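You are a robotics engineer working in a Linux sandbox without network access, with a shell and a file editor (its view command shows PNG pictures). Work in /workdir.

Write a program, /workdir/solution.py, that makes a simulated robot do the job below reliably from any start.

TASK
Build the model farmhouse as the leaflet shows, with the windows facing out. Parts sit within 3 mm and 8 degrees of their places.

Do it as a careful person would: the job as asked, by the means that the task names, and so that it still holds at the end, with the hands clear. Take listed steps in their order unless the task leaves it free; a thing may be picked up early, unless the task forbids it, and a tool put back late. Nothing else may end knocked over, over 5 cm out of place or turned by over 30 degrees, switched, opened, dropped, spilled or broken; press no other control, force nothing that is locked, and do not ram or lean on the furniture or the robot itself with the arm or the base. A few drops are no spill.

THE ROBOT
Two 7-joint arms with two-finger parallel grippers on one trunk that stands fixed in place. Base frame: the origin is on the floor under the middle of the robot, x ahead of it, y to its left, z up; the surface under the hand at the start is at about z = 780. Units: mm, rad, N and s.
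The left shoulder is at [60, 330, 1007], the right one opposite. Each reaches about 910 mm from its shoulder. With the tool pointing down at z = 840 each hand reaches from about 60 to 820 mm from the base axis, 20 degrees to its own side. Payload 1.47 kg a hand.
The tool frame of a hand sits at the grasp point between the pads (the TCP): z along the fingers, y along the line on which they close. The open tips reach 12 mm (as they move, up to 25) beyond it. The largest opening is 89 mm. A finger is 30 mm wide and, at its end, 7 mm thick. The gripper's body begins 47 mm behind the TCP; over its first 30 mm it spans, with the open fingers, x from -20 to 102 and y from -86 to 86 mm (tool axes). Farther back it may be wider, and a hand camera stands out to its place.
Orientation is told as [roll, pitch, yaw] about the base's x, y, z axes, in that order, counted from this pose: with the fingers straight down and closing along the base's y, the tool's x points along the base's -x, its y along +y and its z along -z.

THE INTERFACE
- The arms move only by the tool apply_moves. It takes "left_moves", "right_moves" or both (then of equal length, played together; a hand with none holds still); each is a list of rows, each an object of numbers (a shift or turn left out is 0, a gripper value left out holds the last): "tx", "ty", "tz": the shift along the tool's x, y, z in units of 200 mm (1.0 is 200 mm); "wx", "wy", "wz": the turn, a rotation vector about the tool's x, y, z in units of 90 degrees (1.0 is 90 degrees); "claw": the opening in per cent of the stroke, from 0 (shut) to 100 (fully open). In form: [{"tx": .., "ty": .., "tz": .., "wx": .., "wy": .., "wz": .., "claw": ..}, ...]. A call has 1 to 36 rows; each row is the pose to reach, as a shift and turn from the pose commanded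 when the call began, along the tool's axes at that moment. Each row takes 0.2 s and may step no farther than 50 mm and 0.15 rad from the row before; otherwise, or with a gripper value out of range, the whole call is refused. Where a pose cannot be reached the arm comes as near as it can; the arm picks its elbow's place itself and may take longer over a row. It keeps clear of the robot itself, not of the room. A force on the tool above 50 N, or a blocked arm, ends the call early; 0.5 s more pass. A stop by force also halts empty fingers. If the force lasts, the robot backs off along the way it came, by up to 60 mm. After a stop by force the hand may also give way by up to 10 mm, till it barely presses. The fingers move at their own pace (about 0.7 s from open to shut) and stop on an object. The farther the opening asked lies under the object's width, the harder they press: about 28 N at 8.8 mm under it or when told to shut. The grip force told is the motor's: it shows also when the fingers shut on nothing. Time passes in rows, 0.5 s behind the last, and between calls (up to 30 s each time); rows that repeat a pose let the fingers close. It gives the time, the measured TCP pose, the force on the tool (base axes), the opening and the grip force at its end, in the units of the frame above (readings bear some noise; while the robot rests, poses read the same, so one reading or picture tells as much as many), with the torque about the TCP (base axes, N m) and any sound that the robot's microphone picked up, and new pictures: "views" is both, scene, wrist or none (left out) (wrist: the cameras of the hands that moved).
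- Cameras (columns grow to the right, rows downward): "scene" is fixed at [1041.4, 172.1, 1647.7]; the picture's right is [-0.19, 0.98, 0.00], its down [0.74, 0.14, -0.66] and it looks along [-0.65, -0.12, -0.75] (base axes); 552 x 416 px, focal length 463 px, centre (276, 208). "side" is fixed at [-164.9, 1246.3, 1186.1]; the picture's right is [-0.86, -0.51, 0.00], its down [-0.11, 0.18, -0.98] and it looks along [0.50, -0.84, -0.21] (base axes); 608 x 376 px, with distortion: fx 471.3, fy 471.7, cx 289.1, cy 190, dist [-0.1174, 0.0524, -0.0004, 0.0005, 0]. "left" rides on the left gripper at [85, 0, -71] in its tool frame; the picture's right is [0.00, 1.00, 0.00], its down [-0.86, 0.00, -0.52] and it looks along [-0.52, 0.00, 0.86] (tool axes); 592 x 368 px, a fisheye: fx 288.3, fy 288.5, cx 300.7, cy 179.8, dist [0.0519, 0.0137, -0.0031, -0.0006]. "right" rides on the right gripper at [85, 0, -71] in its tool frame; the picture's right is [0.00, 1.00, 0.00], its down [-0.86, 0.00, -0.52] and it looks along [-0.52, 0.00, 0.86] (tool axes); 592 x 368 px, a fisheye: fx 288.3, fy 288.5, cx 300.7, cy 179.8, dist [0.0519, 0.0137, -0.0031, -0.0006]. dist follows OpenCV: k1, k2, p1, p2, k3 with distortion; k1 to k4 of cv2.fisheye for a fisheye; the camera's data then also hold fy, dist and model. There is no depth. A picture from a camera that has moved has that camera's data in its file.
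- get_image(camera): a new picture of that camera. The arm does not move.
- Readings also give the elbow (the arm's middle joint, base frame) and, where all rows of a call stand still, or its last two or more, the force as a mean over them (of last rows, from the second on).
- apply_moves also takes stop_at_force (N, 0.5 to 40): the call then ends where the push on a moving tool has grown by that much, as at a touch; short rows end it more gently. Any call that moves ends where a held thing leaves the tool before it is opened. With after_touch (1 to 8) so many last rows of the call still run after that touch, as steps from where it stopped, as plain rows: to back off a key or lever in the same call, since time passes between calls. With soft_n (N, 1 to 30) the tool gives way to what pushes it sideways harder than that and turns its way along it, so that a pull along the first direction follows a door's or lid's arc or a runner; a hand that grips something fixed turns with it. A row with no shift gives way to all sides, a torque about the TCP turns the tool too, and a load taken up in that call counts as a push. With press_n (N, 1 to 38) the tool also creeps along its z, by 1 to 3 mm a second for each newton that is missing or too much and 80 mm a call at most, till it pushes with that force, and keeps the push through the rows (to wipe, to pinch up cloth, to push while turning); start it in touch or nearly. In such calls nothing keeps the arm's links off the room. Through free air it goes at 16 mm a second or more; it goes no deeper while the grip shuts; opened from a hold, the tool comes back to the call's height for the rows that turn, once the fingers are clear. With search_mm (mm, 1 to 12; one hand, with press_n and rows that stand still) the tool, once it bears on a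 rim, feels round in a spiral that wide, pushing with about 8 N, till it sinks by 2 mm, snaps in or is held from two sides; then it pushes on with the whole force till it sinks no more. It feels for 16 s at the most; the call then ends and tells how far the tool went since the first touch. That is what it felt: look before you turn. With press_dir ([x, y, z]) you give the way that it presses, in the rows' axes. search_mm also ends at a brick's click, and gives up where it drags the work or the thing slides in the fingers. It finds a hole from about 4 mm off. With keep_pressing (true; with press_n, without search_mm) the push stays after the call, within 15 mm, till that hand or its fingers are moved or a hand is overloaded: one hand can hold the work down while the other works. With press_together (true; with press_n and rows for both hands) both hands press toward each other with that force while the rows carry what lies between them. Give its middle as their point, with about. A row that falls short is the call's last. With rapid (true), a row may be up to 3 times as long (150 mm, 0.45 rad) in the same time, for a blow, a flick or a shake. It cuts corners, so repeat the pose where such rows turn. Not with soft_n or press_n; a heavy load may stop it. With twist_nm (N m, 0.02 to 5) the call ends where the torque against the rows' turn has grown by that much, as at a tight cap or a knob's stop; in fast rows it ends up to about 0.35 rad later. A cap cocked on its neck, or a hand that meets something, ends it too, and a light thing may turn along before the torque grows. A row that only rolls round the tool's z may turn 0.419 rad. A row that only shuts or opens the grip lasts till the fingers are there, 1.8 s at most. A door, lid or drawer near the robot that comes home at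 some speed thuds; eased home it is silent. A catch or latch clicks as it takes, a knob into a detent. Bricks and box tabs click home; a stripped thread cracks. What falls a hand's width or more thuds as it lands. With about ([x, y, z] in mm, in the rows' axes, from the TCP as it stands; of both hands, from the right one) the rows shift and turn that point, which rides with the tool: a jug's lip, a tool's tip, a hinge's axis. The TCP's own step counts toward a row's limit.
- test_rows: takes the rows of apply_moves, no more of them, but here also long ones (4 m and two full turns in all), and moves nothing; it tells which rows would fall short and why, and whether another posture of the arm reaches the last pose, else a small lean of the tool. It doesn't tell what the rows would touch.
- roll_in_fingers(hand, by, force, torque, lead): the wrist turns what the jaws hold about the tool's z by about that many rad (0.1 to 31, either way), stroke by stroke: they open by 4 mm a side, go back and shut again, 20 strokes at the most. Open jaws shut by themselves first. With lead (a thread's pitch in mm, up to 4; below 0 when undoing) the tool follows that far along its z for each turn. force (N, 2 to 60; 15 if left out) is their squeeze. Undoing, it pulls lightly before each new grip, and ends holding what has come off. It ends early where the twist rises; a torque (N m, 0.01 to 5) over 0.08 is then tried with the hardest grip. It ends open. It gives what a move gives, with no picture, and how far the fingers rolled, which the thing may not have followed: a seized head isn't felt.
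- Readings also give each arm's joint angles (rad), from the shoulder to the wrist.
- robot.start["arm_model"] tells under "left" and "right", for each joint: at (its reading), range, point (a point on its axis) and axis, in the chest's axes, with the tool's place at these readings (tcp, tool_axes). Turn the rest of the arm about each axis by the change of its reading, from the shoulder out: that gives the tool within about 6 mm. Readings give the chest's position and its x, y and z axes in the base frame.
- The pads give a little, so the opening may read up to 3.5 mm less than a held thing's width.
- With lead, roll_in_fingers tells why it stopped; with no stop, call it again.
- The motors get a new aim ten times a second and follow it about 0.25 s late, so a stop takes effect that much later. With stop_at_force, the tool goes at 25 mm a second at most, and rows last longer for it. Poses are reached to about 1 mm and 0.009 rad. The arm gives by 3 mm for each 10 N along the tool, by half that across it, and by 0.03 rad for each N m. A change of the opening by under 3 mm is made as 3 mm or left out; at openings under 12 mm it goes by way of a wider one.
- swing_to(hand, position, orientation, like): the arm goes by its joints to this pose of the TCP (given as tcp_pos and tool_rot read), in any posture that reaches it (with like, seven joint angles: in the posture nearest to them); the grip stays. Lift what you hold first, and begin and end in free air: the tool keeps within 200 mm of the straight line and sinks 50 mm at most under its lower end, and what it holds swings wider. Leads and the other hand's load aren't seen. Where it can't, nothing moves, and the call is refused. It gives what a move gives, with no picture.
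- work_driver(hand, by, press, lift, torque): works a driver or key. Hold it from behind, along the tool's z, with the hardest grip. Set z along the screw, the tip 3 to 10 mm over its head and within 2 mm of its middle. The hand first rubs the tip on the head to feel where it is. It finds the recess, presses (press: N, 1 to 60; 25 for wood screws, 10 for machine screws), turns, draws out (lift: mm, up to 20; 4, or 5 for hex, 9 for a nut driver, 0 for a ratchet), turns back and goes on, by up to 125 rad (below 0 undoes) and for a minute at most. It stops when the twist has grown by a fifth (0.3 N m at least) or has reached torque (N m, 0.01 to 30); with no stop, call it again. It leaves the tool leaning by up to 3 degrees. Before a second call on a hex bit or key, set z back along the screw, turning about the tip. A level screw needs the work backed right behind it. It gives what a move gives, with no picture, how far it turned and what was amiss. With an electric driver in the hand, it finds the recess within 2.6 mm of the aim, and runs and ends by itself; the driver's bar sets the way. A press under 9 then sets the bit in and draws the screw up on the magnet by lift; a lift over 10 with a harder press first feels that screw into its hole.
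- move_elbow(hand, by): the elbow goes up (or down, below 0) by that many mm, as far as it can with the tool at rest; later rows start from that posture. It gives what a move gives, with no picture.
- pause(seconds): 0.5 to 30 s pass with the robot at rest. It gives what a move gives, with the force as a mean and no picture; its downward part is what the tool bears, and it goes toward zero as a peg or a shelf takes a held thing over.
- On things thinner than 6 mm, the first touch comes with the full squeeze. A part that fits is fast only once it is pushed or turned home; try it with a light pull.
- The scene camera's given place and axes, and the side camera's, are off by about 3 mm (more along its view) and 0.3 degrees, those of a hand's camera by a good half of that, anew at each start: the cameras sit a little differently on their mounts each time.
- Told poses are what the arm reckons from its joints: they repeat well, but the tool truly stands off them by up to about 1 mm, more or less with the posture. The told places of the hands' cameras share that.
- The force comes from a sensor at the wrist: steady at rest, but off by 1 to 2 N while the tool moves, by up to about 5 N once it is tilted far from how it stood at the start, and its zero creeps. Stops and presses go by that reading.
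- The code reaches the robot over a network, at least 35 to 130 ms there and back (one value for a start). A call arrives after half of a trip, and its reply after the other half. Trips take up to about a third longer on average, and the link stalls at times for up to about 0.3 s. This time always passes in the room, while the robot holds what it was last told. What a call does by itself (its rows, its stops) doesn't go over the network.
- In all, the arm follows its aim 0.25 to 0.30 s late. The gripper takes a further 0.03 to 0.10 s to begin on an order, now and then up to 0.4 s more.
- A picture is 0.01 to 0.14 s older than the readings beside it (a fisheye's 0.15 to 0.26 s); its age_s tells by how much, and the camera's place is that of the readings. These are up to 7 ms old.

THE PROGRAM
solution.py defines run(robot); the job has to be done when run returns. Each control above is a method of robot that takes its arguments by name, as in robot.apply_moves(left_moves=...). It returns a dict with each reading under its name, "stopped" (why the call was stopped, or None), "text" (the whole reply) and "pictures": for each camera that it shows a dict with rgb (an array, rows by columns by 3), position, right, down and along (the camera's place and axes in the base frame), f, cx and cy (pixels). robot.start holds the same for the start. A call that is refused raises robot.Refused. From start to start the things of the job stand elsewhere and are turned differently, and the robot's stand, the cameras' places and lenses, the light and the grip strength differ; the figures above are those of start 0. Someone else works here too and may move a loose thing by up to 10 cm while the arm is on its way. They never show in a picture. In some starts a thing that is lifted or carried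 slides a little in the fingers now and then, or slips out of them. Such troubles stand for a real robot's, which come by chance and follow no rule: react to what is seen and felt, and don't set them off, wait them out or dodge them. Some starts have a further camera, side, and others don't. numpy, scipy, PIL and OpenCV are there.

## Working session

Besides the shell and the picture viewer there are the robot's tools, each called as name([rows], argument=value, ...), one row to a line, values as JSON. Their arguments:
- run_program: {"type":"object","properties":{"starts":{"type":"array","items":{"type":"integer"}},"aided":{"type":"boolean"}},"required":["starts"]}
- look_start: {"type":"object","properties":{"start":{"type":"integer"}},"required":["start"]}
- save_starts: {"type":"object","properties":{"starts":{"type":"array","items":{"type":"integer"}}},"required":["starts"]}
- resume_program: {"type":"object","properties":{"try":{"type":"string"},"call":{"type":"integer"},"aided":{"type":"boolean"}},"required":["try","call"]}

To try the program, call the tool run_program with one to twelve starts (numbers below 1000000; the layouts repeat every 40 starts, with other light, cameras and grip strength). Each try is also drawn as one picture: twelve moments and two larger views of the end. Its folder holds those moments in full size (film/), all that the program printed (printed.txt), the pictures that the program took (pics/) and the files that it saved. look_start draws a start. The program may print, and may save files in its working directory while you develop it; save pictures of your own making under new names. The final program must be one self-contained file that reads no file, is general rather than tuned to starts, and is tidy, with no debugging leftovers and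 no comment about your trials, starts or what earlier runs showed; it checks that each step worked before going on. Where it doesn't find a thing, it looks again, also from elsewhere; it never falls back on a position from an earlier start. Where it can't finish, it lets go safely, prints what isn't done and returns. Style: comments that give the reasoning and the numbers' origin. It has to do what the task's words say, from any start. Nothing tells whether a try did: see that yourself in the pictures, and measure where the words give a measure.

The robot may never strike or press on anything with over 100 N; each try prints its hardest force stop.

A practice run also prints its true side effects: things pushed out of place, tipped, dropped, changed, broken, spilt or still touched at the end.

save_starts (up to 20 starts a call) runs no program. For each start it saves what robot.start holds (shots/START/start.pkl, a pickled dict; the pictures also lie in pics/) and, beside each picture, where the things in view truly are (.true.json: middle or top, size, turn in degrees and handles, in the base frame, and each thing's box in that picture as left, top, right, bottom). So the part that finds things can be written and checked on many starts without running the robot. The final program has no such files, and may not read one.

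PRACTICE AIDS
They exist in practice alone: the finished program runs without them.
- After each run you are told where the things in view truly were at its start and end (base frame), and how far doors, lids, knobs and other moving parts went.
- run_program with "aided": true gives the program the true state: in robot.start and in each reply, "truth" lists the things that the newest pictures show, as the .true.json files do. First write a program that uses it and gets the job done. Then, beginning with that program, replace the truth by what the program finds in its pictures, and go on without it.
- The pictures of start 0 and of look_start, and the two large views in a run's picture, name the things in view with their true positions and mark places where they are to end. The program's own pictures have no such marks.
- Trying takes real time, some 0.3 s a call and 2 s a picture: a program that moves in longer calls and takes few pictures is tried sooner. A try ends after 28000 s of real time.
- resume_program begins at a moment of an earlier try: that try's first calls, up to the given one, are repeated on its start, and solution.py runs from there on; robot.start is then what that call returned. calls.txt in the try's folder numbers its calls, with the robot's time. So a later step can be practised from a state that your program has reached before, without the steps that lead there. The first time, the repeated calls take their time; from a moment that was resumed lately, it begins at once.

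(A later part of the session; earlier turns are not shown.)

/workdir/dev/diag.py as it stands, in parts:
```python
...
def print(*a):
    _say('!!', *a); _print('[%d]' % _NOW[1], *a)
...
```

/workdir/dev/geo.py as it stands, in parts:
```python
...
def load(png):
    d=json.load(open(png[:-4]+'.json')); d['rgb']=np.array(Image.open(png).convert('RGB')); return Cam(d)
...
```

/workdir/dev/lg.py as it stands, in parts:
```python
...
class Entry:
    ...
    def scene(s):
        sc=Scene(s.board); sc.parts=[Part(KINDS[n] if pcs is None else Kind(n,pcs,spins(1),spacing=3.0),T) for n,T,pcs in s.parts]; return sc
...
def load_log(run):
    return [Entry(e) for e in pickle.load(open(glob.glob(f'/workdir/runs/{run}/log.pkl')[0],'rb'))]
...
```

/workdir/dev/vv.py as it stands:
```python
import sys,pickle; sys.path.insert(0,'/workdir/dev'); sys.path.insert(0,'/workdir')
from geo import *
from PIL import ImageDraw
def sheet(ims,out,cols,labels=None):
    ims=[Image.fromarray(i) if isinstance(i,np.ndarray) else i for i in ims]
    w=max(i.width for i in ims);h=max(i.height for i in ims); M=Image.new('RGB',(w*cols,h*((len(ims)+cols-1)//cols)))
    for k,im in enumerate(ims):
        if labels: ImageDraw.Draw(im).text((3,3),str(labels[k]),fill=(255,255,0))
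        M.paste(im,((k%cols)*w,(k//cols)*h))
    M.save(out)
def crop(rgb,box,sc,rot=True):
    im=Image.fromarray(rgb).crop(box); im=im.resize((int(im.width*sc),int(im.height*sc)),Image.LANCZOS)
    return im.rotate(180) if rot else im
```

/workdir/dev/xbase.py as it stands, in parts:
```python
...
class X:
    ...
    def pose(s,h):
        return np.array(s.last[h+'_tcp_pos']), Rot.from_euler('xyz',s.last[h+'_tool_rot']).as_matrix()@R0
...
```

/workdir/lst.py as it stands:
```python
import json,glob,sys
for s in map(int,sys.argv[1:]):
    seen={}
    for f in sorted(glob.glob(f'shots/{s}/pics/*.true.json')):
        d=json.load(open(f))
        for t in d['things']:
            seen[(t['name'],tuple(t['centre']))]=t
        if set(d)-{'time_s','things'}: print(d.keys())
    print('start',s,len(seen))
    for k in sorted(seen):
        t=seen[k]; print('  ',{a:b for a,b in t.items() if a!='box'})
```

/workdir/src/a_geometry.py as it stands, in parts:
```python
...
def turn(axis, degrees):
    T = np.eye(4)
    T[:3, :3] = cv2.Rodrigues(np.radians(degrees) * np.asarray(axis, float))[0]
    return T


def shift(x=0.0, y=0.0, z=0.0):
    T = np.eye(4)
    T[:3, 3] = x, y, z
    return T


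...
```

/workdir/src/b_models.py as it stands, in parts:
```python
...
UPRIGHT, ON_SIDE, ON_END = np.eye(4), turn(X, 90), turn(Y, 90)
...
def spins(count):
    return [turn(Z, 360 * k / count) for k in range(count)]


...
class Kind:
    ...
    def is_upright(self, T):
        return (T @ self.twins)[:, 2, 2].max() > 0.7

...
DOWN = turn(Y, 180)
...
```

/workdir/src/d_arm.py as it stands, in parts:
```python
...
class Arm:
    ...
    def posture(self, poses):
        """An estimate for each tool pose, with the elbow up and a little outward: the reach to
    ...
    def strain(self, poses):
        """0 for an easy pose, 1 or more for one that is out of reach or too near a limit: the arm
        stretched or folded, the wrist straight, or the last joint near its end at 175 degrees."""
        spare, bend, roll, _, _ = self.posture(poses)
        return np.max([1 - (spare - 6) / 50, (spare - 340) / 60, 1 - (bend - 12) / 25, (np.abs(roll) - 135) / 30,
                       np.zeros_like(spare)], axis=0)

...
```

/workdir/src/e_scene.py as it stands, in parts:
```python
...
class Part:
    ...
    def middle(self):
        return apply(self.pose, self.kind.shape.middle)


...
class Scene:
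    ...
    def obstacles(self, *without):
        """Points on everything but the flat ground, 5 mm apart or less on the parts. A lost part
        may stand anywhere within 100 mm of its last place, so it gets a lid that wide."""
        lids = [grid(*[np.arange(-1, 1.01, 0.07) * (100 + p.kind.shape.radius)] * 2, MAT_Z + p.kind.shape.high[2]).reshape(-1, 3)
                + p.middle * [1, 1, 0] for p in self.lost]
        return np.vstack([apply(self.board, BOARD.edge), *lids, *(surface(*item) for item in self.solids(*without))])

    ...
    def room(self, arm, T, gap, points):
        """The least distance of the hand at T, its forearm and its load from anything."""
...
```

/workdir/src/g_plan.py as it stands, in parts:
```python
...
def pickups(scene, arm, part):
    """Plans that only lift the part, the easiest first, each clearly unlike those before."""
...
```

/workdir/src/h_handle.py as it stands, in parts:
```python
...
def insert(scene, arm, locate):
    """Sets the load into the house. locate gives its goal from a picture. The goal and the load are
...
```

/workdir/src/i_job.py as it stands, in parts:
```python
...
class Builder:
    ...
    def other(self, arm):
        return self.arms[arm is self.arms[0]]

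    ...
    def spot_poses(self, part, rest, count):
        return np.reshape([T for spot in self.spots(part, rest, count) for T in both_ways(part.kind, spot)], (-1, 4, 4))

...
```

```bash
cd /workdir && cat src/c_view.py src/f_find.py
```

```text
# ----------------------------------------------------------------------------------------------
# Pictures, and fitting a shape's edges to them.
# ----------------------------------------------------------------------------------------------
class View:
    """One picture of a hand camera that stood at pose. blockers are the (solid, pose) pairs of
    the hand and its load, which may stand in the picture. cast is the camera's colour cast."""

    def __init__(self, picture, pose, blockers=(), cast=(0, 0, 0)):
        self.pose, self.blockers, self.cast = pose, list(blockers), np.float32(cast)
        self.focal = np.array([picture['f'], picture['fy']])
        self.centre = np.array([picture['cx'], picture['cy']])
        self.dist = np.array(picture['dist'])
        self.rgb = np.asarray(picture['rgb'])
        self.size = np.array(self.rgb.shape[1::-1])
        self.smooth = cv2.GaussianBlur(self.rgb.astype(np.float32), (0, 0), 0.7)
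        self.slopes = [cv2.Scharr(self.smooth, cv2.CV_32F, 1 - k, k, scale=1 / 32) for k in (0, 1)]

    @property
    def eye(self):
        return self.pose[:3, 3]

    def tones(self):
        """The picture in the terms of PAINTS, with the mat's usual tone taken off."""
        mix = np.float32([[1 / 3, 1, 0], [1 / 3, -1, 1], [1 / 3, 0, -1]])
        return np.log(self.smooth + 8) @ mix - np.float32([4.65, -0.22, 0.2]) - self.cast

    def project(self, points):
        """OpenCV's fisheye model."""
        q = (points - self.eye) @ self.pose[:3, :3]
        off_axis = np.maximum(np.hypot(q[..., 0], q[..., 1]), 1e-9)
        angle = np.minimum(np.arctan2(off_axis, q[..., 2]), 1.5)
        a2, k = angle * angle, self.dist
        scale = angle * (1 + a2 * (k[0] + a2 * (k[1] + a2 * (k[2] + a2 * k[3])))) / off_axis
        return q[..., :2] * scale[..., None] * self.focal + self.centre

    def sees(self, points, others=(), border=4):
        pixels = self.project(points)
        seen = ((pixels > border) & (pixels < self.size - 1 - border)).all(-1)
        for solid, T in [*self.blockers, *others]:
            if seen.any():
                back = inv(T)
                seen[seen] = ~solid.hides(apply(back, self.eye), apply(back, points[seen]))
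        return seen


def sample(image, pixels):
    flat = pixels.reshape(len(pixels), -1, 2).astype(np.float32)
    values = cv2.remap(image, flat, None, cv2.INTER_LINEAR, borderMode=cv2.BORDER_REPLICATE)
    return values.reshape(pixels.shape[:-1] + image.shape[2:])


def visible_edges(shape, T, view, others):
    """The edge samples that should show in the picture, and which of them lie on the outline."""
    to_eye = apply(inv(T), view.eye) - shape.edge
    distance = np.linalg.norm(to_eye, axis=1, keepdims=True)
    facing = np.einsum('ifk,ik->if', shape.edge_normals, to_eye / distance)
    front = (facing > 0) & shape.edge_bare
    outline = front.sum(1) == 1
    # The two edges of a face that looks under 2.5 px wide blur into one: keep the outer one only.
    sliver = (front & (facing * shape.edge_widths * view.focal[0] / distance < 2.5)).any(1)
    index = np.flatnonzero(outline | (front.all(1) & shape.edge_sharp & ~sliver))
    lifted = apply(T, shape.edge[index] + 0.4 * shape.edge_out[index])
    index = index[view.sees(lifted, [(shape, T), *others])]
    return index, outline[index], (sliver & shape.edge_sharp)[index]


def match_edges(shape, T, view, visible, reach):
    """Looks across each visible edge sample, up to reach px, for the picture's edge. Gives the
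    points, how many px they move across the edge per mm, the px to go, a weight of 0 to 1, and
    the weight that a perfect edge would have there."""
    index, outline, sliver = visible
    points = apply(T, shape.edge[index])
    pixels = view.project(points)
    per_mm = (view.project(points[:, None] + 0.1 * np.eye(3)) - pixels[:, None]) / 0.1
    along = np.einsum('ik,ikj->ij', shape.edge_way[index] @ T[:3, :3].T, per_mm)
    end_on = np.linalg.norm(along, axis=1) < 0.2 * np.linalg.norm(per_mm, axis=(1, 2))
    along = unit(along)
    across = along[:, ::-1] * [1, -1]
    steps = np.arange(-np.ceil(reach) - 1, np.ceil(reach) + 1.1, 0.5)
    grid = (pixels[:, None, None] + steps[:, None, None] * across[:, None, None]
            + np.array([-1.0, 1.0])[:, None] * along[:, None, None])
    dx, dy = (sample(slope, grid).mean(2) for slope in view.slopes)
    slope_across = np.linalg.norm(dx * across[:, None, :1] + dy * across[:, None, 1:], axis=2)
    slope_along = np.linalg.norm(dx * along[:, None, :1] + dy * along[:, None, 1:], axis=2)
    # Contrast counts against the local brightness, so that dark parts and dim rooms score alike.
    light = sample(view.smooth, grid[:, :, 0]).mean(2) + 30
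    contrast = np.maximum(slope_across - 1.5 * slope_along - 1.0, 0) / light
    before, here, after = slope_across[:, :-2], slope_across[:, 1:-1], slope_across[:, 2:]
    strength = np.where((here >= before) & (here > after), contrast[:, 1:-1], 0)
    strength = strength / (strength + 0.04)
    best = (strength * np.exp(-(steps[1:-1] / reach) ** 2)).argmax(1)
    a, b, c, strength = (v[np.arange(len(best)), best] for v in (before, here, after, strength))
    offset = steps[1:-1][best] + 0.25 * (a - c) / np.minimum(a - 2 * b + c, -1e-6) * (strength > 0)
    wanted = np.where(outline, 1, 0.6) * np.where(sliver, 0.4, 1) * ~end_on
    return points, np.einsum('ikj,ij->ik', per_mm, across), offset, strength * wanted, wanted


def twist_rows(points, per_mm, origin):
    """How the edge offsets change with a nudge about origin."""
    return np.hstack([per_mm, np.cross(points - origin, per_mm)])




def fit(body, T, views, others, spread, reaches=(8, 5, 3, 2, 2), frame=None):
    """Moves a rigid body, a list of (shape, pose in the body), from T till its edges lie on those
    in the pictures. spread is how far T may be off: three shifts and three turns, along the axes
    of frame (by default the base's axes, through the body's middle)."""
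    frame = shift(*apply(T @ body[0][1], body[0][0].middle)) if frame is None else frame
    stiffness = 1 / np.concatenate([spread[:3], np.radians(spread[3:])]) ** 2
    axes, held, moved = np.kron(np.eye(2), frame[:3, :3]), inv(frame) @ T, np.zeros(6)
    for count, reach in enumerate(reaches):
        placed = [(shape, T @ local) for shape, local in body]
        if count % 3 == 0:
            visible = [[visible_edges(*item, view, [*others, *placed[:k], *placed[k + 1:]]) for view in views]
                       for k, item in enumerate(placed)]
        normal, pull = np.diag(stiffness), -stiffness * moved
        for item, by_view in zip(placed, visible):
            for view, edges in zip(views, by_view):
                if len(edges[0]):
                    points, per_mm, offset, weight, _ = match_edges(*item, view, edges, reach)
                    weight = weight / (1 + (offset / (0.35 * reach)) ** 2)
                    rows = twist_rows(points, per_mm, frame[:3, 3] + axes[:3, :3] @ moved[:3]) @ axes
                    normal += rows.T @ (rows * weight[:, None])
                    pull += rows.T @ (weight * offset)
        moved += np.linalg.solve(normal, pull)
        T = nudge(frame, axes @ moved) @ held
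    return T


def calibrate(picture, gap):
    """The camera's true place on its mount, from where its picture shows the fingers' outline."""
    view, both, links = View(picture, CAMERA), Shape(fingers(gap), 1.5), Solid(linkage(gap))
    # The mount is off by about 1 mm across the view, 1.7 mm along it, and 0.1 degrees.
    stiffness, moved = 1 / np.array([1, 1, 1.7, 0.002, 0.002, 0.002]) ** 2, np.zeros(6)
    for reach in (7, 5, 4, 3, 2, 2, 1.5, 1.5):
        view.pose = CAMERA @ nudge(UPRIGHT, moved)
        index, outline, _ = visible_edges(both, UPRIGHT, view, [(links, UPRIGHT)])
        behind = both.edge[index] + 0.6 * both.edge_out[index]
        behind += 60 * unit(behind - view.eye)
        keep = outline & ~both.hides(view.eye, behind) & ~links.hides(view.eye, behind)
        points, per_mm, offset, weight, _ = match_edges(both, UPRIGHT, view, (index[keep], True, False), reach)
        weight = 4 * weight / (1 + (offset / (0.35 * reach)) ** 2)
        rows = -twist_rows(points, per_mm, view.eye) @ np.kron(np.eye(2), CAMERA[:3, :3])
        moved += np.linalg.solve(rows.T @ (rows * weight[:, None]) + np.diag(stiffness),
                                 rows.T @ (weight * offset) - stiffness * moved)
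    return nudge(UPRIGHT, moved)


# ----------------------------------------------------------------------------------------------
# Finding parts in the pictures.
# ----------------------------------------------------------------------------------------------
SEEN, FOUND, SURE = 0.22, 0.3, 0.45


def likeness(tones, paint, level=1.0):
    """0 to 1. Upright faces (level 0) are darker, and light and shade leave brightness a weak clue."""
    bright, warm, yellow = PAINTS[paint]
    misfit = (((tones[..., 0] - bright + 0.75 * (1 - level)) / 0.5) ** 2 + ((tones[..., 2] - yellow) / 0.12) ** 2
              + ((tones[..., 1] - warm) / (0.3 if paint == 'red' else 0.1)) ** 2)
    return np.exp(-misfit / 2)


def facing_tones(shape, T, view, others, chosen):
    """The tones at those of the chosen face samples that the picture shows, and which they are."""
    points, normals = apply(T, shape.face + 0.3 * shape.face_normal), shape.face_normal @ T[:3, :3].T
    shown = chosen & (dot(unit(view.eye - points), normals) > 0.3)
    shown[shown] = view.sees(points[shown], [(shape, T), *others])
    return (sample(view.tones, view.project(points[shown])[:, None])[:, 0] if shown.any() else np.zeros((0, 3))), shown


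def agreement(shape, T, views, others):
    """How well the pictures bear out the shape at T, from 0 to 1. It takes the paint, and edges both
    along and across it, so that the table's rim is no beam. What is hardly seen scores low."""
    sparse = np.isin(shape.face_paint, list(PAINTS)) & (np.arange(len(shape.face)) % 4 == 0)
    found, asked, paints = np.zeros(3), np.zeros(3), [np.zeros(min(sparse.sum() // 40, 8) + 2)]
    # Upright edges are short and faint, and those at the foot are lost in shadow.
    height = shape.edge @ T[2, :3]
    worth = np.where(np.abs(shape.edge_way @ T[2, :3]) > 0.7, 0.02, np.where(height < height.min() + 2, 0.3, 1))
    for view in views:
        visible = visible_edges(shape, T, view, others)
        if len(visible[0]):
            _, _, offset, weight, wanted = match_edges(shape, T, view, visible, 2)
            direction = np.abs(shape.edge_way[visible[0]]).argmax(1)
            found += np.bincount(direction, worth[visible[0]] * np.minimum(weight / 0.7, wanted) * np.exp(-(offset / 1.4) ** 2), 3)
            asked += np.bincount(direction, worth[visible[0]] * wanted, 3)
        tones, shown = facing_tones(shape, T, view, others, sparse)
        level = np.maximum(shape.face_normal[shown] @ T[2, :3], 0)
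        for paint in set(shape.face_paint[shown]):
            own = shape.face_paint[shown] == paint
            paints.append(likeness(tones[own], paint, level[own]))
    edges = np.exp(np.average(np.log((found + 0.3) / (asked + 1.5)), weights=np.sqrt(asked) + 1e-6))
    return edges * np.sqrt(np.concatenate(paints).mean())


def views_of(point, views, most=5):
    """The nearest pictures that have the point in them."""
    return sorted((v for v in views if v.sees(point[None])[0]), key=lambda v: np.linalg.norm(v.eye - point))[:most]


def near(point, solids, reach=110):
    return [(solid, T) for solid, T in solids if np.linalg.norm(apply(T, solid.middle) - point) < solid.radius + reach]


def overlap(shape, T, solids):
    """The share of the shape that would lie inside other things."""
    inner = apply(T, (shape.face - 1.7 * shape.face_normal)[::5])
    inside = np.zeros(len(inner), bool)
    for solid, at in near(inner.mean(0), solids, shape.radius):
        inside |= solid.gaps(apply(inv(at), inner)).min(1) < 0
    return inside.mean()


class Layers:
    """The pictures thrown onto level planes and averaged there. An edge or a paint that is really
    at a plane's height falls on the same cell from all pictures; all else is smeared."""
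    CELL, STEP, WAYS, RIM = 2.0, 4.5, 8, 64

    def __init__(self, views, low, high):
        self.views, self.low = views, np.asarray(low[:2]) - self.RIM * self.CELL
        self.shape = tuple((((np.asarray(high[:2]) - low[:2]) / self.CELL + 2 * self.RIM) // 8 * 8 + 8).astype(int))
        self.layers, self.open = {}, []
        for view in views:
            rays = grid(*[np.linspace(-2, 2, 201)] * 2, 1).reshape(-1, 3)
            points = apply(view.pose, 400 * unit(rays))
            hidden = view.project(points[~view.sees(points, border=-1000)])
            mask = np.full(view.size[::-1], 1, np.float32)
            for u, v in hidden[((hidden > -8) & (hidden < view.size + 8)).all(1)].round().astype(int):
                cv2.circle(mask, (u, v), 8, 0, -1)
            self.open.append(cv2.copyMakeBorder(mask[4:-4, 4:-4], 4, 4, 4, 4, cv2.BORDER_CONSTANT, value=0))

    def layer(self, k):
        """For the k-th plane above the table: the edges' strength in each direction, and each paint."""
        if k not in self.layers:
            total = np.zeros((self.WAYS + len(PAINTS), *self.shape), np.float32)
            count = np.full(self.shape, 0.15, np.float32)
            for view, unhidden in zip(self.views, self.open):
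                # Only the cells within 300 mm of the camera are sharp enough. Their pixels vary smoothly.
                first = np.clip((view.eye[:2] - 300 - self.low) / self.CELL // 8 * 8, 0, self.shape).astype(int)
                last = np.minimum(first + 304, self.shape)
                if (last <= first).any():
                    continue
                coarse = grid(*(low + self.CELL * (np.arange(a, b, 4) + 1.5) for low, a, b in zip(self.low, first, last)),
                              TABLE_Z + k * self.STEP)[:, :, 0]
                known = np.dstack([view.project(coarse), np.clip(3 * unit(view.eye - coarse)[..., 2] - 1.6, 0, 1)])
                fine = cv2.resize(known.astype(np.float32), None, fx=4, fy=4, interpolation=cv2.INTER_LINEAR)
                tones, weight = sample(view.tones, fine[..., :2]), sample(unhidden, fine[..., :2]) * fine[..., 2]
                slopes = [cv2.Scharr(tones * np.float32([1, 1.5, 1.5]), cv2.CV_32F, n, 1 - n, scale=1 / 32) for n in (0, 1)]
                xx, xy, yy = (cv2.transform(slopes[i] * slopes[j], np.ones((1, 3))) for i, j in ((0, 0), (0, 1), (1, 1)))
                size = np.sqrt(np.hypot(xx - yy, 2 * xy))
                strength, cos, sin = weight * size / (size + 0.08), (xx - yy) / (size ** 2 + 1e-9), 2 * xy / (size ** 2 + 1e-9)
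                window = np.s_[first[0]:last[0], first[1]:last[1]]
                for n, angle in enumerate(np.arange(self.WAYS) * 2 * np.pi / self.WAYS):
                    total[n][window] += strength * np.maximum(3 * (cos * float(np.cos(angle)) + sin * float(np.sin(angle))) - 2, 0)
                planes = np.moveaxis(np.ascontiguousarray(np.moveaxis(tones, -1, 0)), 0, -1)
                for n, paint in enumerate(PAINTS, self.WAYS):
                    total[n][window] += weight * likeness(planes, paint, 0.8)
                count[window] += weight
            self.layers[k] = (255 * total / count).astype(np.int16)
        return self.layers[k]

    def cells(self):
        """The points that are searched."""
        return grid(*(low + self.CELL * np.arange(self.RIM, n - self.RIM) for low, n in zip(self.low, self.shape)), 0)[:, :, 0]

    def mean(self, points, channels, height):
        total = np.zeros(np.subtract(self.shape, 2 * self.RIM), np.int16)
        cells = np.round(points[:, :2] / self.CELL).astype(int) + self.RIM
        for (i, j), k, channel in zip(cells, np.round((points[:, 2] + height - TABLE_Z) / self.STEP).astype(int), channels):
            total += self.layer(k)[channel, i:i + total.shape[0], j:j + total.shape[1]]
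        return total.astype(np.float32) / (255 * max(len(points), 1))

    def search(self, kind, supports):
        """Poses at which the kind's edges and paints, as seen from above, turn up; the best first.
        supports maps the heights on which it might lie to the cells where it might."""
        shape, cells, found = kind.sought, self.cells(), []
        for rest in kind.rests:
            rest = lying(shape, rest)
            edges, ways, faces, paints = template(shape, rest)
            lengthwise = np.abs(ways % 180 - 90) < 45
            period = min([360, *(abs(heading(same[:3, 0])) for same in (rest @ twin @ inv(rest) for twin in kind.twins[1:])
                                 if same[2, 2] > 0.99)])
            yaws = np.linspace(0, period, int(np.ceil(period * shape.radius / 270)), endpoint=False)
            for height, allowed in supports.items():
                best, best_yaw = np.zeros(allowed.shape, np.float32), np.zeros(allowed.shape)
                for yaw in yaws:
                    way = np.round((ways + yaw) / 180 * self.WAYS).astype(int) % self.WAYS
                    score = self.mean(apply(turn(Z, yaw), faces), self.WAYS + paints, height)
                    for group in (lengthwise, ~lengthwise):
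                        score *= self.mean(apply(turn(Z, yaw), edges[group]), way[group], height)
                    best_yaw[score > best] = yaw
                    np.maximum(best, score, out=best)
                best *= allowed
                peaks = np.argwhere((best == cv2.dilate(best, np.ones((7, 7)))) & (best > 0.015))
                found += [(best[i, j], shift(*cells[i, j, :2], height) @ turn(Z, best_yaw[i, j]) @ rest) for i, j in peaks]
        return sorted(found, key=lambda item: -item[0])


def lying(shape, rest):
    """The pose in which the shape, turned by rest, lies on the origin."""
    middle = apply(rest, shape.middle)
    return shift(-middle[0], -middle[1], -apply(rest, shape.corners)[:, 2].min()) @ rest


def template(shape, T):
    """A few dozen points of edges (with the heading across each) and of faces (with their paints)
    that show from above when the shape is at T."""
    def spread(keep, most):
        return np.flatnonzero(keep)[np.linspace(0, keep.sum() - 1, min(most, keep.sum())).astype(int)]

    above, up = apply(inv(T), [0, 0, 5000]), T[2, :3]
    rise = shape.edge_normals @ up
    edges = spread((rise > 0.3).any(1) & (shape.edge_sharp | (rise < 0.1).any(1)) & (np.abs(shape.edge_way @ up) < 0.6)
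                   & ~shape.hides(above, shape.edge + 0.5 * shape.edge_out), 56)
    faces = spread((shape.face_normal @ up > 0.3) & np.isin(shape.face_paint, list(PAINTS))
                   & ~shape.hides(above, shape.face + 0.5 * shape.face_normal), 24)
    return (apply(T, shape.edge[edges]), heading(shape.edge_way[edges] @ T[:3, :3].T) + 90,
            apply(T, shape.face[faces]), np.array([list(PAINTS).index(paint) for paint in shape.face_paint[faces]]))


def refine(kind, T, views, solids, spread=(4, 4, 3, 8, 8, 8), reaches=(6, 4, 3, 2, 2)):
    """The part fitted to the pictures from T on, and how well it then agrees with them."""
    middle = apply(T, kind.shape.middle)
    views, others = views_of(middle, views), near(middle, solids)
    T = fit([(kind.shape, UPRIGHT)], T, views, others, np.array(spread), reaches)
    return agreement(kind.shape, T, views, others), T


def detect(scene, views, kinds, low, high):
    """Looks for parts of these kinds, one for each entry, between two corners. Adds them to the scene."""
    layers = Layers(views, low, high)
    cells = layers.cells()
    for kind in dict.fromkeys(kinds):
        solids, wanted = scene.solids(), kinds.count(kind)
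        tried, fitted = [], []
        for _, T in layers.search(kind, supports(scene, cells, kind)):
            if len(tried) >= 12 + 5 * wanted or len(tried) >= 3 + 2 * wanted and len(best_apart(kind, fitted, SURE)) >= wanted:
                break
            repeated = any(apart(kind.twin_near(T, U), U)[1] < 20 and np.linalg.norm(T[:3, 3] - U[:3, 3]) < 12 for U in tried)
            if not repeated and overlap(kind.shape, T, solids) < 0.1:
                tried.append(T)
                score, T = refine(kind, T, views, solids)
                # A part that has slid off the rim leans, which the level template does not.
                if 0.25 * SURE < score < SURE:
                    score, T = max((score, T), *(refine(kind, U, views, solids) for U in leanings(kind, tried[-1])), key=first)
                if overlap(kind.shape, T, solids) < 0.1:
                    fitted.append((score, T))
        for T in best_apart(kind, fitted, FOUND)[:wanted]:
            scene.parts.append(Part(kind, right_way_up(kind, T, views, solids)[1]))


def right_way_up(kind, T, views, solids, spread=(3, 3, 3, 5, 5, 5)):
    """Of the ways in which the part fills the same space as at T, the one that suits the pictures best, with its score."""
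    middle, size, tried = shift(*kind.shape.middle), kind.shape.high - kind.shape.low, []
    for R in sorted(Rotation.create_group('O').as_matrix(), key=lambda R: -np.trace(R)):
        U = T @ middle @ np.block([[R, np.zeros((3, 1))], [np.zeros(3), 1]]) @ inv(middle)
        lies = kind.rest_angle(U) < kind.rest_angle(T) + 10
        if lies and np.abs(np.abs(R) @ size - size).max() < 3.5 and all(kind.misfit(U, other)[1] > 45 for other in tried):
            tried.append(U)
    fitted = [refine(kind, U, views, solids, spread) for U in tried]
    # Parts are laid out upright, so another way up has to score clearly better.
    score, T = max(fitted, key=lambda item: item[0] * (1 if kind.is_upright(item[1]) else 0.8))
    return score, kind.settled(T)


def has_windows(T, views, others):
    """Whether the -y side of the long beam at T has windows; None if no picture shows that side.
    Their red over green lies about 0.35 under that of the larch beside them."""
    shape, differences = WINDOW.shape, []
    side = (shape.face_normal[:, 1] < -0.9) & (np.abs(shape.face[:, 2]) < 5)
    panes, wood = side & (shape.face_paint == 'window'), side & (np.abs(np.abs(shape.face[:, 0]) - 19) > 8)
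    for view in views_of(T[:3, 3], views, 8):
        on_panes, on_wood = (facing_tones(shape, T, view, others, chosen)[0] for chosen in (panes, wood))
        if len(on_panes) > 0.4 * panes.sum() and len(on_wood) > 20 and np.linalg.norm(view.eye - T[:3, 3]) < 380:
            differences.append(np.median(on_wood[:, 1]) - np.median(on_panes[:, 1]))
    return np.median(differences) > 0.16 if differences else None


def first(items):
    return items[0]


def leanings(kind, T):
    middle, along = apply(T, kind.shape.middle), T[:3, np.argmax(kind.shape.high - kind.shape.low)]
    return [about(middle, turn(axis, s * angle)) @ T for axis, angle in ((along, 25), (np.cross(along, Z), 8)) for s in BOTH]


def best_apart(kind, fitted, least):
    """The fitted poses that score enough, the best first, without those that lie in a better one."""
    kept = []
    for score, T in sorted(fitted, key=lambda item: -item[0]):
        if score > least and overlap(kind.shape, T, [(kind.shape, U) for U in kept]) < 0.1:
            kept.append(T)
    return kept


def supports(scene, cells, kind):
    """For the table's and the mat's height, the cells at which a part's middle might lie on it."""
    on_board = (scene.ground(cells) == MAT_Z).astype(np.uint8)
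    # The table ends 25 mm before the board, and nothing lies behind the leaflet.
    x, y = np.moveaxis(apply(inv(scene.board), cells)[..., :2], -1, 0)
    free = (x > BOARD.low[0] - 25) & ~((x > LEAFLET_PLACE[0, 3]) & (np.abs(y - LEAFLET_PLACE[1, 3]) < LEAFLET.high[1]))
    low, high = free & (cv2.erode(on_board, np.ones((5, 5))) == 0), free & (cv2.dilate(on_board, np.ones((21, 21))) > 0)
    return {TABLE_Z: low, (TABLE_Z + MAT_Z) / 2: low & high, MAT_Z: high}
```

```bash
cd /workdir && cat dev/lg.py dev/ed.py dev/summ.py; cat dev/tplan.py | head -60; ls runs | tail -20; python lst.py 1 2
```

```text
import sys; sys.path.insert(0,'/workdir/dev')
from lib import *
KINDS={k.name:k for k in KIT+[WINDOW]}
class Entry:
    def __init__(s,e):
        s.__dict__.update(e); s.e=e
    def view(s):
        p=dict(s.pic); p['rgb']=cv2.imdecode(p['rgb'],1)
        return View(p,s.pose,[(hand_in_view(round(g)),T) for g,T in s.hand],s.cast)
    def scene(s):
        sc=Scene(s.board); sc.parts=[Part(KINDS[n] if pcs is None else Kind(n,pcs,spins(1),spacing=3.0),T) for n,T,pcs in s.parts]; return sc
    @property
    def part(s): return s.scene.parts[s.index]
    @property
    def name(s): return s.parts[s.index][0] if s.index is not None else None
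    @property
    def tool(s): return s.hand[0][1]
def load_log(run):
    return [Entry(e) for e in pickle.load(open(glob.glob(f'/workdir/runs/{run}/log.pkl')[0],'rb'))]
if __name__=='__main__':
    # lg.py run call[,call..] [half] [scale]
    L=load_log(sys.argv[1]); half=int(sys.argv[3]) if len(sys.argv)>3 else 110; sc=float(sys.argv[4]) if len(sys.argv)>4 else 2; ims=[]; labels=[]
    for c in map(int,sys.argv[2].split(',')):
        e=[e for e in L if e.call==c][0]; v=e.view
        if half: ims.append(overlay(v,[(e.part.kind.shape,e.part.pose)] if len(sys.argv)>5 else [],e.scene.solids(e.part),centre=e.part.middle,half=(half,half),sc=sc))
        else: ims.append(Image.fromarray(v.rgb).rotate(180))
        labels.append(f'{c} {e.what} {e.name}')
    sheet(ims,'/tmp/a.png',min(len(ims),max(1,1400//ims[0].width)),labels)
def sub(path, old, new, count=1):
    path='/workdir/'+path
    s=open(path).read(); assert s.count(old)>=1, (path, old[:70]); open(path,'w').write(s.replace(old,new,count))
import sys,glob,re
# summ.py RUN [starts]: one line per run + anomalies
for d in sorted(glob.glob(f'/workdir/runs/{sys.argv[1]}_start*'),key=lambda d:int(d.split('start')[1])):
    s=d.split('start')[1]
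    if len(sys.argv)>2 and s not in sys.argv[2:]: continue
    L=open(d+'/diag.txt').read().splitlines(); out=[]; pecks=[]; notes=[]; g=0; seats=[]
    for l in L:
        b=l[l.find(']')+2:].strip()
        if b.startswith('peck'): pecks.append(float(b.split()[1]))
        elif b.startswith('GRASP'): g+=1
        elif b.startswith('PLACED'):
            out.append(b.split()[1][:2]+('%.1f'%pecks[-1] if pecks else '')+('x%d'%len(pecks) if len(pecks)>1 else '')+('g%d'%g if g>1 else '')); pecks=[]; g=0
        elif b.startswith(('!!','STOPPED','CRASH','EASE','END')) or b.startswith('FIND') and not b.endswith('[]'): notes.append(l[:150])
        elif b.startswith('seat'):
            v=b.split(); m=float(v[v.index('max')+1]); seats.append(m)
            if m>2.3: notes.append(l)
        elif b.startswith('load'):
            v=[abs(float(x)) for x in re.findall(r'-?\d+\.\d+',b)]
            if max(v[1:4])>2.5 or max(v[4:7])>2.5 or v[0]<0.25: notes.append(l)
    print(f'== {s}: {len(out)} placed:',' '.join(out))
    for l in (notes if len(notes)<int(__import__('os').environ.get('N',14)) else notes[:10]+['...']+notes[-3:]): print('   ',l)
import sys; sys.path.insert(0,'/workdir/dev')
from surv import *
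KINDS={k.name:k for k in KIT+[WINDOW]}
def scene_of(s):
    D=pickle.load(open(f'/workdir/runs/010_start{s}/survey.pkl','rb'))
    class R: start=pickle.load(open(f'/workdir/shots/{s}/start.pkl','rb'))
    arms=[Arm(R,h) for h in('left','right')]; sc=Scene(find_board([a.view for a in arms]))
    sc.parts=[Part(KINDS[n],KINDS[n].settled(T)) for n,T in pickle.load(open(f'/workdir/dev/det/det{s}.pkl','rb'))]
    for t in truths(D):
        if t['name']=='window beam':
            p=min((p for p in sc.parts if p.kind is LONG),key=lambda p:np.linalg.norm(p.middle-t['centre'])); p.kind=WINDOW
    return sc,arms
if __name__=='__main__':
  t=time.time(); print({k.name:len(grasps(k)[0]) for k in KINDS.values() if k.pinches},time.time()-t)
  for s in map(int,sys.argv[1:]):
    sc,arms=scene_of(s); print('==',s)
    for kind,parent,place in STEPS:
        t=time.time(); P=[p for p in sc.parts if p.kind is parent][0]; goals=P.pose@place@kind.twins; best=None
        loose=[p for p in sc.parts if p.kind is kind and p.place is None]
        for p in loose:
            for a in arms: best=plan_carry(sc,a,p,goals,best.cost if best else np.inf) or best
        if best:
            T=best.part.pose@best.tool; U=best.goal@best.tool
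            print('%-12s %-5s cost %.2f gap %.0f/%.0f tilt %.0f %.0f tipz %.1f aside %s  %.1fs'%(kind.name,best.arm.name,best.cost,best.gap,best.width,np.degrees(np.arccos(min(1,-T[2,2]))),np.degrees(np.arccos(min(1,-U[2,2]))),apply(T,[0,0,tip_of(best.width)])[2]-789,apply(best.tool,[0,0,tip_of(best.width)]).round(1),time.time()-t)); p=best.part
        else: p=loose[0]; print(kind.name,'NO PLAN %.1fs'%(time.time()-t),[(q.middle.round(),q.pose[2,2].round(2)) for q in loose][:2])
        p.pose=goals[0]; p.place=place
010_start2
010_start22
010_start24
010_start26
010_start3
010_start6
011_start0
011_start13
012_start0
012_start13
013_start0
013_start13
014_start0
014_start13
014_start15
014_start16
015_start1
015_start19
015_start2
015_start20
start 1 16
   {'name': 'farmhouse base', 'centre': [447.0, -143.0, 817.0], 'size': [196.0, 148.0, 57.0], 'yaw': -90.0, 'tilt': 0, 'foot_top_z': [789.0, 846.0]}
   {'name': 'long beam', 'centre': [358.0, 169.0, 798.0], 'size': [128.0, 14.0, 18.0], 'yaw': 0.0, 'tilt': 0, 'foot_top_z': [789.0, 807.0]}
   {'name': 'long beam', 'centre': [358.0, 251.0, 798.0], 'size': [128.0, 14.0, 18.0], 'yaw': 0.0, 'tilt': 0, 'foot_top_z': [789.0, 807.0]}
   {'name': 'long beam', 'centre': [358.0, 292.0, 798.0], 'size': [128.0, 14.0, 18.0], 'yaw': 0.0, 'tilt': 0, 'foot_top_z': [789.0, 807.0]}
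   {'name': 'long beam', 'centre': [572.0, 293.0, 787.0], 'size': [128.0, 14.0, 18.0], 'yaw': -84.0, 'tilt': 90, 'foot_top_z': [780.0, 794.0]}
   {'name': 'model balcony', 'centre': [435.0, -332.0, 800.0], 'size': [72.0, 22.0, 22.0], 'yaw': 111.0, 'tilt': 0, 'foot_top_z': [789.0, 811.0]}
   {'name': 'model gable', 'centre': [311.0, -518.0, 809.0], 'size': [128.0, 14.0, 40.0], 'yaw': -90.0, 'tilt': 0, 'foot_top_z': [789.0, 829.0]}
   {'name': 'model water trough', 'centre': [295.0, -74.0, 798.0], 'size': [18.0, 46.0, 18.0], 'yaw': 148.0, 'tilt': 0, 'foot_top_z': [789.0, 807.0]}
   {'name': 'short beam', 'centre': [358.0, 5.0, 798.0], 'size': [108.0, 14.0, 18.0], 'yaw': 0.0, 'tilt': 0, 'foot_top_z': [789.0, 807.0]}
   {'name': 'short beam', 'centre': [358.0, 46.0, 798.0], 'size': [108.0, 14.0, 18.0], 'yaw': 0.0, 'tilt': 0, 'foot_top_z': [789.0, 807.0]}
   {'name': 'short beam', 'centre': [358.0, 87.0, 798.0], 'size': [108.0, 14.0, 18.0], 'yaw': 0.0, 'tilt': 0, 'foot_top_z': [789.0, 807.0]}
   {'name': 'short beam', 'centre': [358.0, 128.0, 798.0], 'size': [108.0, 14.0, 18.0], 'yaw': 0.0, 'tilt': 0, 'foot_top_z': [789.0, 807.0]}
   {'name': 'short beam', 'centre': [518.0, 29.0, 798.0], 'size': [108.0, 14.0, 18.0], 'yaw': -72.0, 'tilt': 0, 'foot_top_z': [789.0, 807.0]}
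   {'name': 'short beam', 'centre': [558.0, 172.0, 798.0], 'size': [108.0, 14.0, 18.0], 'yaw': 173.0, 'tilt': 0, 'foot_top_z': [789.0, 807.0]}
   {'name': 'window beam', 'centre': [451.0, 93.0, 798.0], 'size': [128.0, 15.0, 18.0], 'yaw': -98.0, 'tilt': 0, 'foot_top_z': [789.0, 807.0]}
   {'name': 'window beam', 'centre': [467.0, 242.0, 798.0], 'size': [128.0, 15.0, 18.0], 'yaw': -90.0, 'tilt': 0, 'foot_top_z': [789.0, 807.0]}
start 2 16
   {'name': 'farmhouse base', 'centre': [451.0, -100.0, 817.0], 'size': [196.0, 148.0, 57.0], 'yaw': -90.0, 'tilt': 0, 'foot_top_z': [789.0, 846.0]}
   {'name': 'long beam', 'centre': [362.0, 212.0, 798.0], 'size': [128.0, 14.0, 18.0], 'yaw': 0.0, 'tilt': 0, 'foot_top_z': [789.0, 807.0]}
   {'name': 'long beam', 'centre': [362.0, 253.0, 798.0], 'size': [128.0, 14.0, 18.0], 'yaw': 0.0, 'tilt': 0, 'foot_top_z': [789.0, 807.0]}
   {'name': 'long beam', 'centre': [362.0, 294.0, 798.0], 'size': [128.0, 14.0, 18.0], 'yaw': 0.0, 'tilt': 0, 'foot_top_z': [789.0, 807.0]}
   {'name': 'long beam', 'centre': [362.0, 335.0, 798.0], 'size': [128.0, 14.0, 18.0], 'yaw': 0.0, 'tilt': 0, 'foot_top_z': [789.0, 807.0]}
   {'name': 'model balcony', 'centre': [287.0, -271.0, 800.0], 'size': [72.0, 22.0, 22.0], 'yaw': 87.0, 'tilt': 0, 'foot_top_z': [789.0, 811.0]}
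   {'name': 'model gable', 'centre': [315.0, -475.0, 809.0], 'size': [128.0, 14.0, 40.0], 'yaw': -90.0, 'tilt': 0, 'foot_top_z': [789.0, 829.0]}
   {'name': 'model water trough', 'centre': [309.0, -189.0, 798.0], 'size': [18.0, 46.0, 18.0], 'yaw': -150.0, 'tilt': 0, 'foot_top_z': [789.0, 807.0]}
   {'name': 'short beam', 'centre': [362.0, 48.0, 798.0], 'size': [108.0, 14.0, 18.0], 'yaw': 0.0, 'tilt': 0, 'foot_top_z': [789.0, 807.0]}
   {'name': 'short beam', 'centre': [362.0, 89.0, 798.0], 'size': [108.0, 14.0, 18.0], 'yaw': 0.0, 'tilt': 0, 'foot_top_z': [789.0, 807.0]}
   {'name': 'short beam', 'centre': [362.0, 130.0, 798.0], 'size': [108.0, 14.0, 18.0], 'yaw': 0.0, 'tilt': 0, 'foot_top_z': [789.0, 807.0]}
   {'name': 'short beam', 'centre': [362.0, 171.0, 798.0], 'size': [108.0, 14.0, 18.0], 'yaw': 0.0, 'tilt': 0, 'foot_top_z': [789.0, 807.0]}
   {'name': 'short beam', 'centre': [520.0, 120.0, 798.0], 'size': [108.0, 14.0, 18.0], 'yaw': -90.0, 'tilt': 0, 'foot_top_z': [789.0, 807.0]}
   {'name': 'short beam', 'centre': [552.0, 268.0, 798.0], 'size': [108.0, 14.0, 18.0], 'yaw': -70.0, 'tilt': 0, 'foot_top_z': [789.0, 807.0]}
   {'name': 'window beam', 'centre': [471.0, 103.0, 798.0], 'size': [128.0, 15.0, 18.0], 'yaw': 91.0, 'tilt': 0, 'foot_top_z': [789.0, 807.0]}
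   {'name': 'window beam', 'centre': [471.0, 285.0, 798.0], 'size': [128.0, 15.0, 18.0], 'yaw': -90.0, 'tilt': 0, 'foot_top_z': [789.0, 807.0]}
```

```bash
cd /workdir && grep -n "EASE\|HANDOVER\|!!" runs/015_start1/diag.txt | head -20; grep -n "EASE\|HANDOVER\|!!" runs/015_start2/diag.txt | head; cat dev/lib.py | head -30; ls runs/015_start1; cat > dev/toffer.py <<'E'
import sys; sys.path.insert(0,'/workdir/dev')
from lg import *
def arms_of(s):
    class R: start=pickle.load(open(f'/workdir/shots/{s}/start.pkl','rb'))
    return [Arm(R,h) for h in('left','right')]
if __name__=='__main__':
  for s,call in ((1,0),(2,0)):
    L=load_log(f'015_start{s}'); e=[e for e in L if e.what=='seat'][-1]; sc=e.scene
    print(s,[(p.kind.name,p.middle.round(),p.pose[2,:3].round(1)) for p in sc.parts if not p.kind.is_upright(p.pose)])
E
python dev/toffer.py
```

```text
98:[ 325|162] !! the window beam is no longer where it was
191:[ 560|283] !! the long beam catches on the way into its place
207:[ 606|309] EASE long beam 572 293 786 up 0.00 1.00 -0.00
208:[ 606|309] HANDOVER? long beam
215:[ 635|325] EASE long beam 355 -8 798 up -0.00 1.00 0.00
216:[ 635|325] HANDOVER? long beam
223:[ 657|339] EASE long beam 354 -9 799 up -0.00 1.00 0.00
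224:[ 657|339] HANDOVER? long beam
231:[ 679|353] EASE long beam 354 -9 800 up -0.00 1.00 0.00
232:[ 679|353] HANDOVER? long beam
239:[ 701|367] EASE long beam 354 -9 799 up -0.00 1.00 0.00
240:[ 701|367] HANDOVER? long beam
247:[ 723|381] EASE long beam 354 -9 799 up -0.00 1.00 0.00
248:[ 723|381] HANDOVER? long beam
255:[ 745|395] EASE long beam 354 -9 799 up -0.00 1.00 0.00
256:[ 745|395] HANDOVER? long beam
263:[ 767|409] EASE long beam 354 -9 798 up -0.00 1.00 0.00
264:[ 767|409] HANDOVER? long beam
271:[ 790|423] EASE long beam 354 -9 798 up -0.00 1.00 0.00
272:[ 790|423] HANDOVER? long beam
185:[ 612|295] EASE gable 399 -588 788 up 0.00 1.00 -0.00
186:[ 612|295] HANDOVER? gable
191:[ 625|301] !! the fingers missed the gable
193:[ 642|309] EASE gable 401 -583 787 up -0.00 1.00 -0.00
194:[ 642|309] HANDOVER? gable
201:[ 672|323] EASE gable 449 108 797 up 0.00 1.00 -0.00
202:[ 672|323] HANDOVER? gable
209:[ 695|337] EASE gable 450 108 797 up -0.00 1.00 -0.00
210:[ 695|337] HANDOVER? gable
217:[ 718|351] EASE gable 450 108 797 up -0.00 1.00 -0.00
import sys,glob,pickle,time
sys.path[:0]=['/workdir/src','/workdir/dev']
for _f in sorted(glob.glob('/workdir/src/[a-z]_*.py')): exec(compile(open(_f).read(),_f,'exec'))
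KIT = [BASE, ROOF, GABLE, GABLE, *[LONG] * 6, *[SHORT] * 6, BALCONY, TROUGH, CHIMNEY, TURRET, SPIRE]
from PIL import Image, ImageDraw
from vv import sheet
def overlay(view,items,others=(),box=None,sc=3,centre=None,half=(80,60),match=False,gain=1.0,rot=True):
    if box is None:
        if centre is None: centre=apply(items[0][1],items[0][0].middle)
        c=view.project(np.array(centre,float)); box=(int(c[0]-half[0]),int(c[1]-half[1]),int(c[0]-half[0])+2*half[0],int(c[1]-half[1])+2*half[1])
    im=Image.fromarray(np.clip(view.rgb*float(gain),0,255).astype(np.uint8)).crop(box); im=im.resize((int(im.width*sc),int(im.height*sc)),Image.BICUBIC); d=ImageDraw.Draw(im)
    for k,(sh,T) in enumerate(items):
        vis=visible_edges(sh,T,view,[o for j,o in enumerate(items) if j!=k]+list(others))
        if len(vis[0])==0: continue
        px=(view.project(apply(T,sh.edge[vis[0]]))+.5-box[:2])*sc
        for (u,v),o in zip(px,vis[1]):
            col=(0,255,255) if o else (255,0,255)
            d.rectangle([u-.5,v-.5,u+.5,v+.5],fill=col) if sc>=2 else d.point([u,v],fill=col)
    return im.rotate(180) if rot else im
calls.txt
diag.txt
film
film.png
log.pkl
pecks.pkl
pics
printed.txt
solution.py
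1 [('long beam', array([572., 293., 786.]), array([ 0.,  1., -0.]))]
2 [('gable', array([ 399., -588.,  788.]), array([ 0.,  1., -0.]))]
```

```bash
cd /workdir && cat > dev/toffer.py <<'E'
import sys; sys.path.insert(0,'/workdir/dev')
from lg import *
def arms_of(s):
    class R: start=pickle.load(open(f'/workdir/shots/{s}/start.pkl','rb'))
    return [Arm(R,h) for h in('left','right')]
def builder_of(s,e):
    class R: start=pickle.load(open(f'/workdir/shots/{s}/start.pkl','rb'))
    b=Builder(R); b.scene=e.scene; b.house=[p for p in b.scene.parts if p.kind.name in('house','base')][0]; return b
if __name__=='__main__':
  for s,call in ((1,0),(2,0)):
    L=load_log(f'015_start{s}'); e=[e for e in L if e.what=='seat'][-1]; b=builder_of(s,e); sc=b.scene
    part=[p for p in sc.parts if not p.kind.is_upright(p.pose)][0]
    goals=b.spot_poses(part,UPRIGHT,4); print(s,part.kind.name,len(goals))
    for giver in b.arms:
        taker=b.other(giver)
        ps=list(itertools.islice(pickups(sc,giver,part),16)); print(giver.name,len(ps))
        for spin in spins(2):
            tool = shift(400, 0, 1000) @ turn(X, -45 * giver.side) @ spin @ DOWN
            print('  z',tool[:3,2].round(2),'x',tool[:3,0].round(2),'strain',giver.strain(tool),[np.round(v) for v in giver.posture(tool)[:3]],'room',sc.room(giver,tool,25,sc.obstacles(part)))
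        for p in ps[:6]: print('   ',round(p.cost,2),p.tool[:3,3].round(),p.tool[:3,2].round(2),p.tool[:3,1].round(2))
E
python dev/toffer.py
```

```text
1 long beam 16
left 16
  z [ 0.   -0.71 -0.71] x [-1. -0. -0.] strain 1.3902245386389191 [np.float64(302.0), np.float64(36.0), np.float64(-177.0)] room 30.0
  z [-0.   -0.71 -0.71] x [ 1. -0. -0.] strain 0.05600040286028729 [np.float64(302.0), np.float64(36.0), np.float64(3.0)] room 30.0
    2.29 [ 0. 21. -0.] [-0. -1.  0.] [-0. -0. -1.]
    2.29 [ 0. 21. -0.] [-0. -1.  0.] [0. 0. 1.]
    3.25 [24. 21. -0.] [-0. -1.  0.] [-0. -0. -1.]
    3.25 [24. 21. -0.] [-0. -1.  0.] [0. 0. 1.]
    3.25 [-24.  21.  -0.] [-0. -1.  0.] [0. 0. 1.]
    3.25 [-24.  21.  -0.] [-0. -1.  0.] [-0. -0. -1.]
right 5
  z [ 0.    0.71 -0.71] x [-1.  0. -0.] strain 1.3902245386389191 [np.float64(302.0), np.float64(36.0), np.float64(-177.0)] room 30.0
  z [-0.    0.71 -0.71] x [ 1. -0. -0.] strain 0.05600040286028729 [np.float64(302.0), np.float64(36.0), np.float64(3.0)] room 30.0
    5.35 [-22.  24.  -0.] [ 0.5  -0.87  0.  ] [0. 0. 1.]
    5.35 [-22.  24.  -0.] [ 0.5  -0.87  0.  ] [-0. -0. -1.]
    6.11 [-38.  25.  -0.] [ 0.5  -0.87  0.  ] [-0. -0. -1.]
    6.11 [-38.  25.  -0.] [ 0.5  -0.87  0.  ] [0. 0. 1.]
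    6.29 [ 0. 24. -0.] [ 0.71 -0.71  0.  ] [0. 0. 1.]
2 gable 8
left 0
  z [ 0.   -0.71 -0.71] x [-1. -0. -0.] strain 1.3902245386389191 [np.float64(302.0), np.float64(36.0), np.float64(-177.0)] room 30.0
  z [-0.   -0.71 -0.71] x [ 1. -0. -0.] strain 0.05600040286028729 [np.float64(302.0), np.float64(36.0), np.float64(3.0)] room 30.0
right 2
  z [ 0.    0.71 -0.71] x [-1.  0. -0.] strain 1.3902245386389191 [np.float64(302.0), np.float64(36.0), np.float64(-177.0)] room 30.0
  z [-0.    0.71 -0.71] x [ 1. -0. -0.] strain 0.05600040286028729 [np.float64(302.0), np.float64(36.0), np.float64(3.0)] room 30.0
    1.83 [ 0. 27. 20.] [-0. -1.  0.] [0. 0. 1.]
    3.75 [ 0. 27. 20.] [-0. -1.  0.] [-0. -0. -1.]
```

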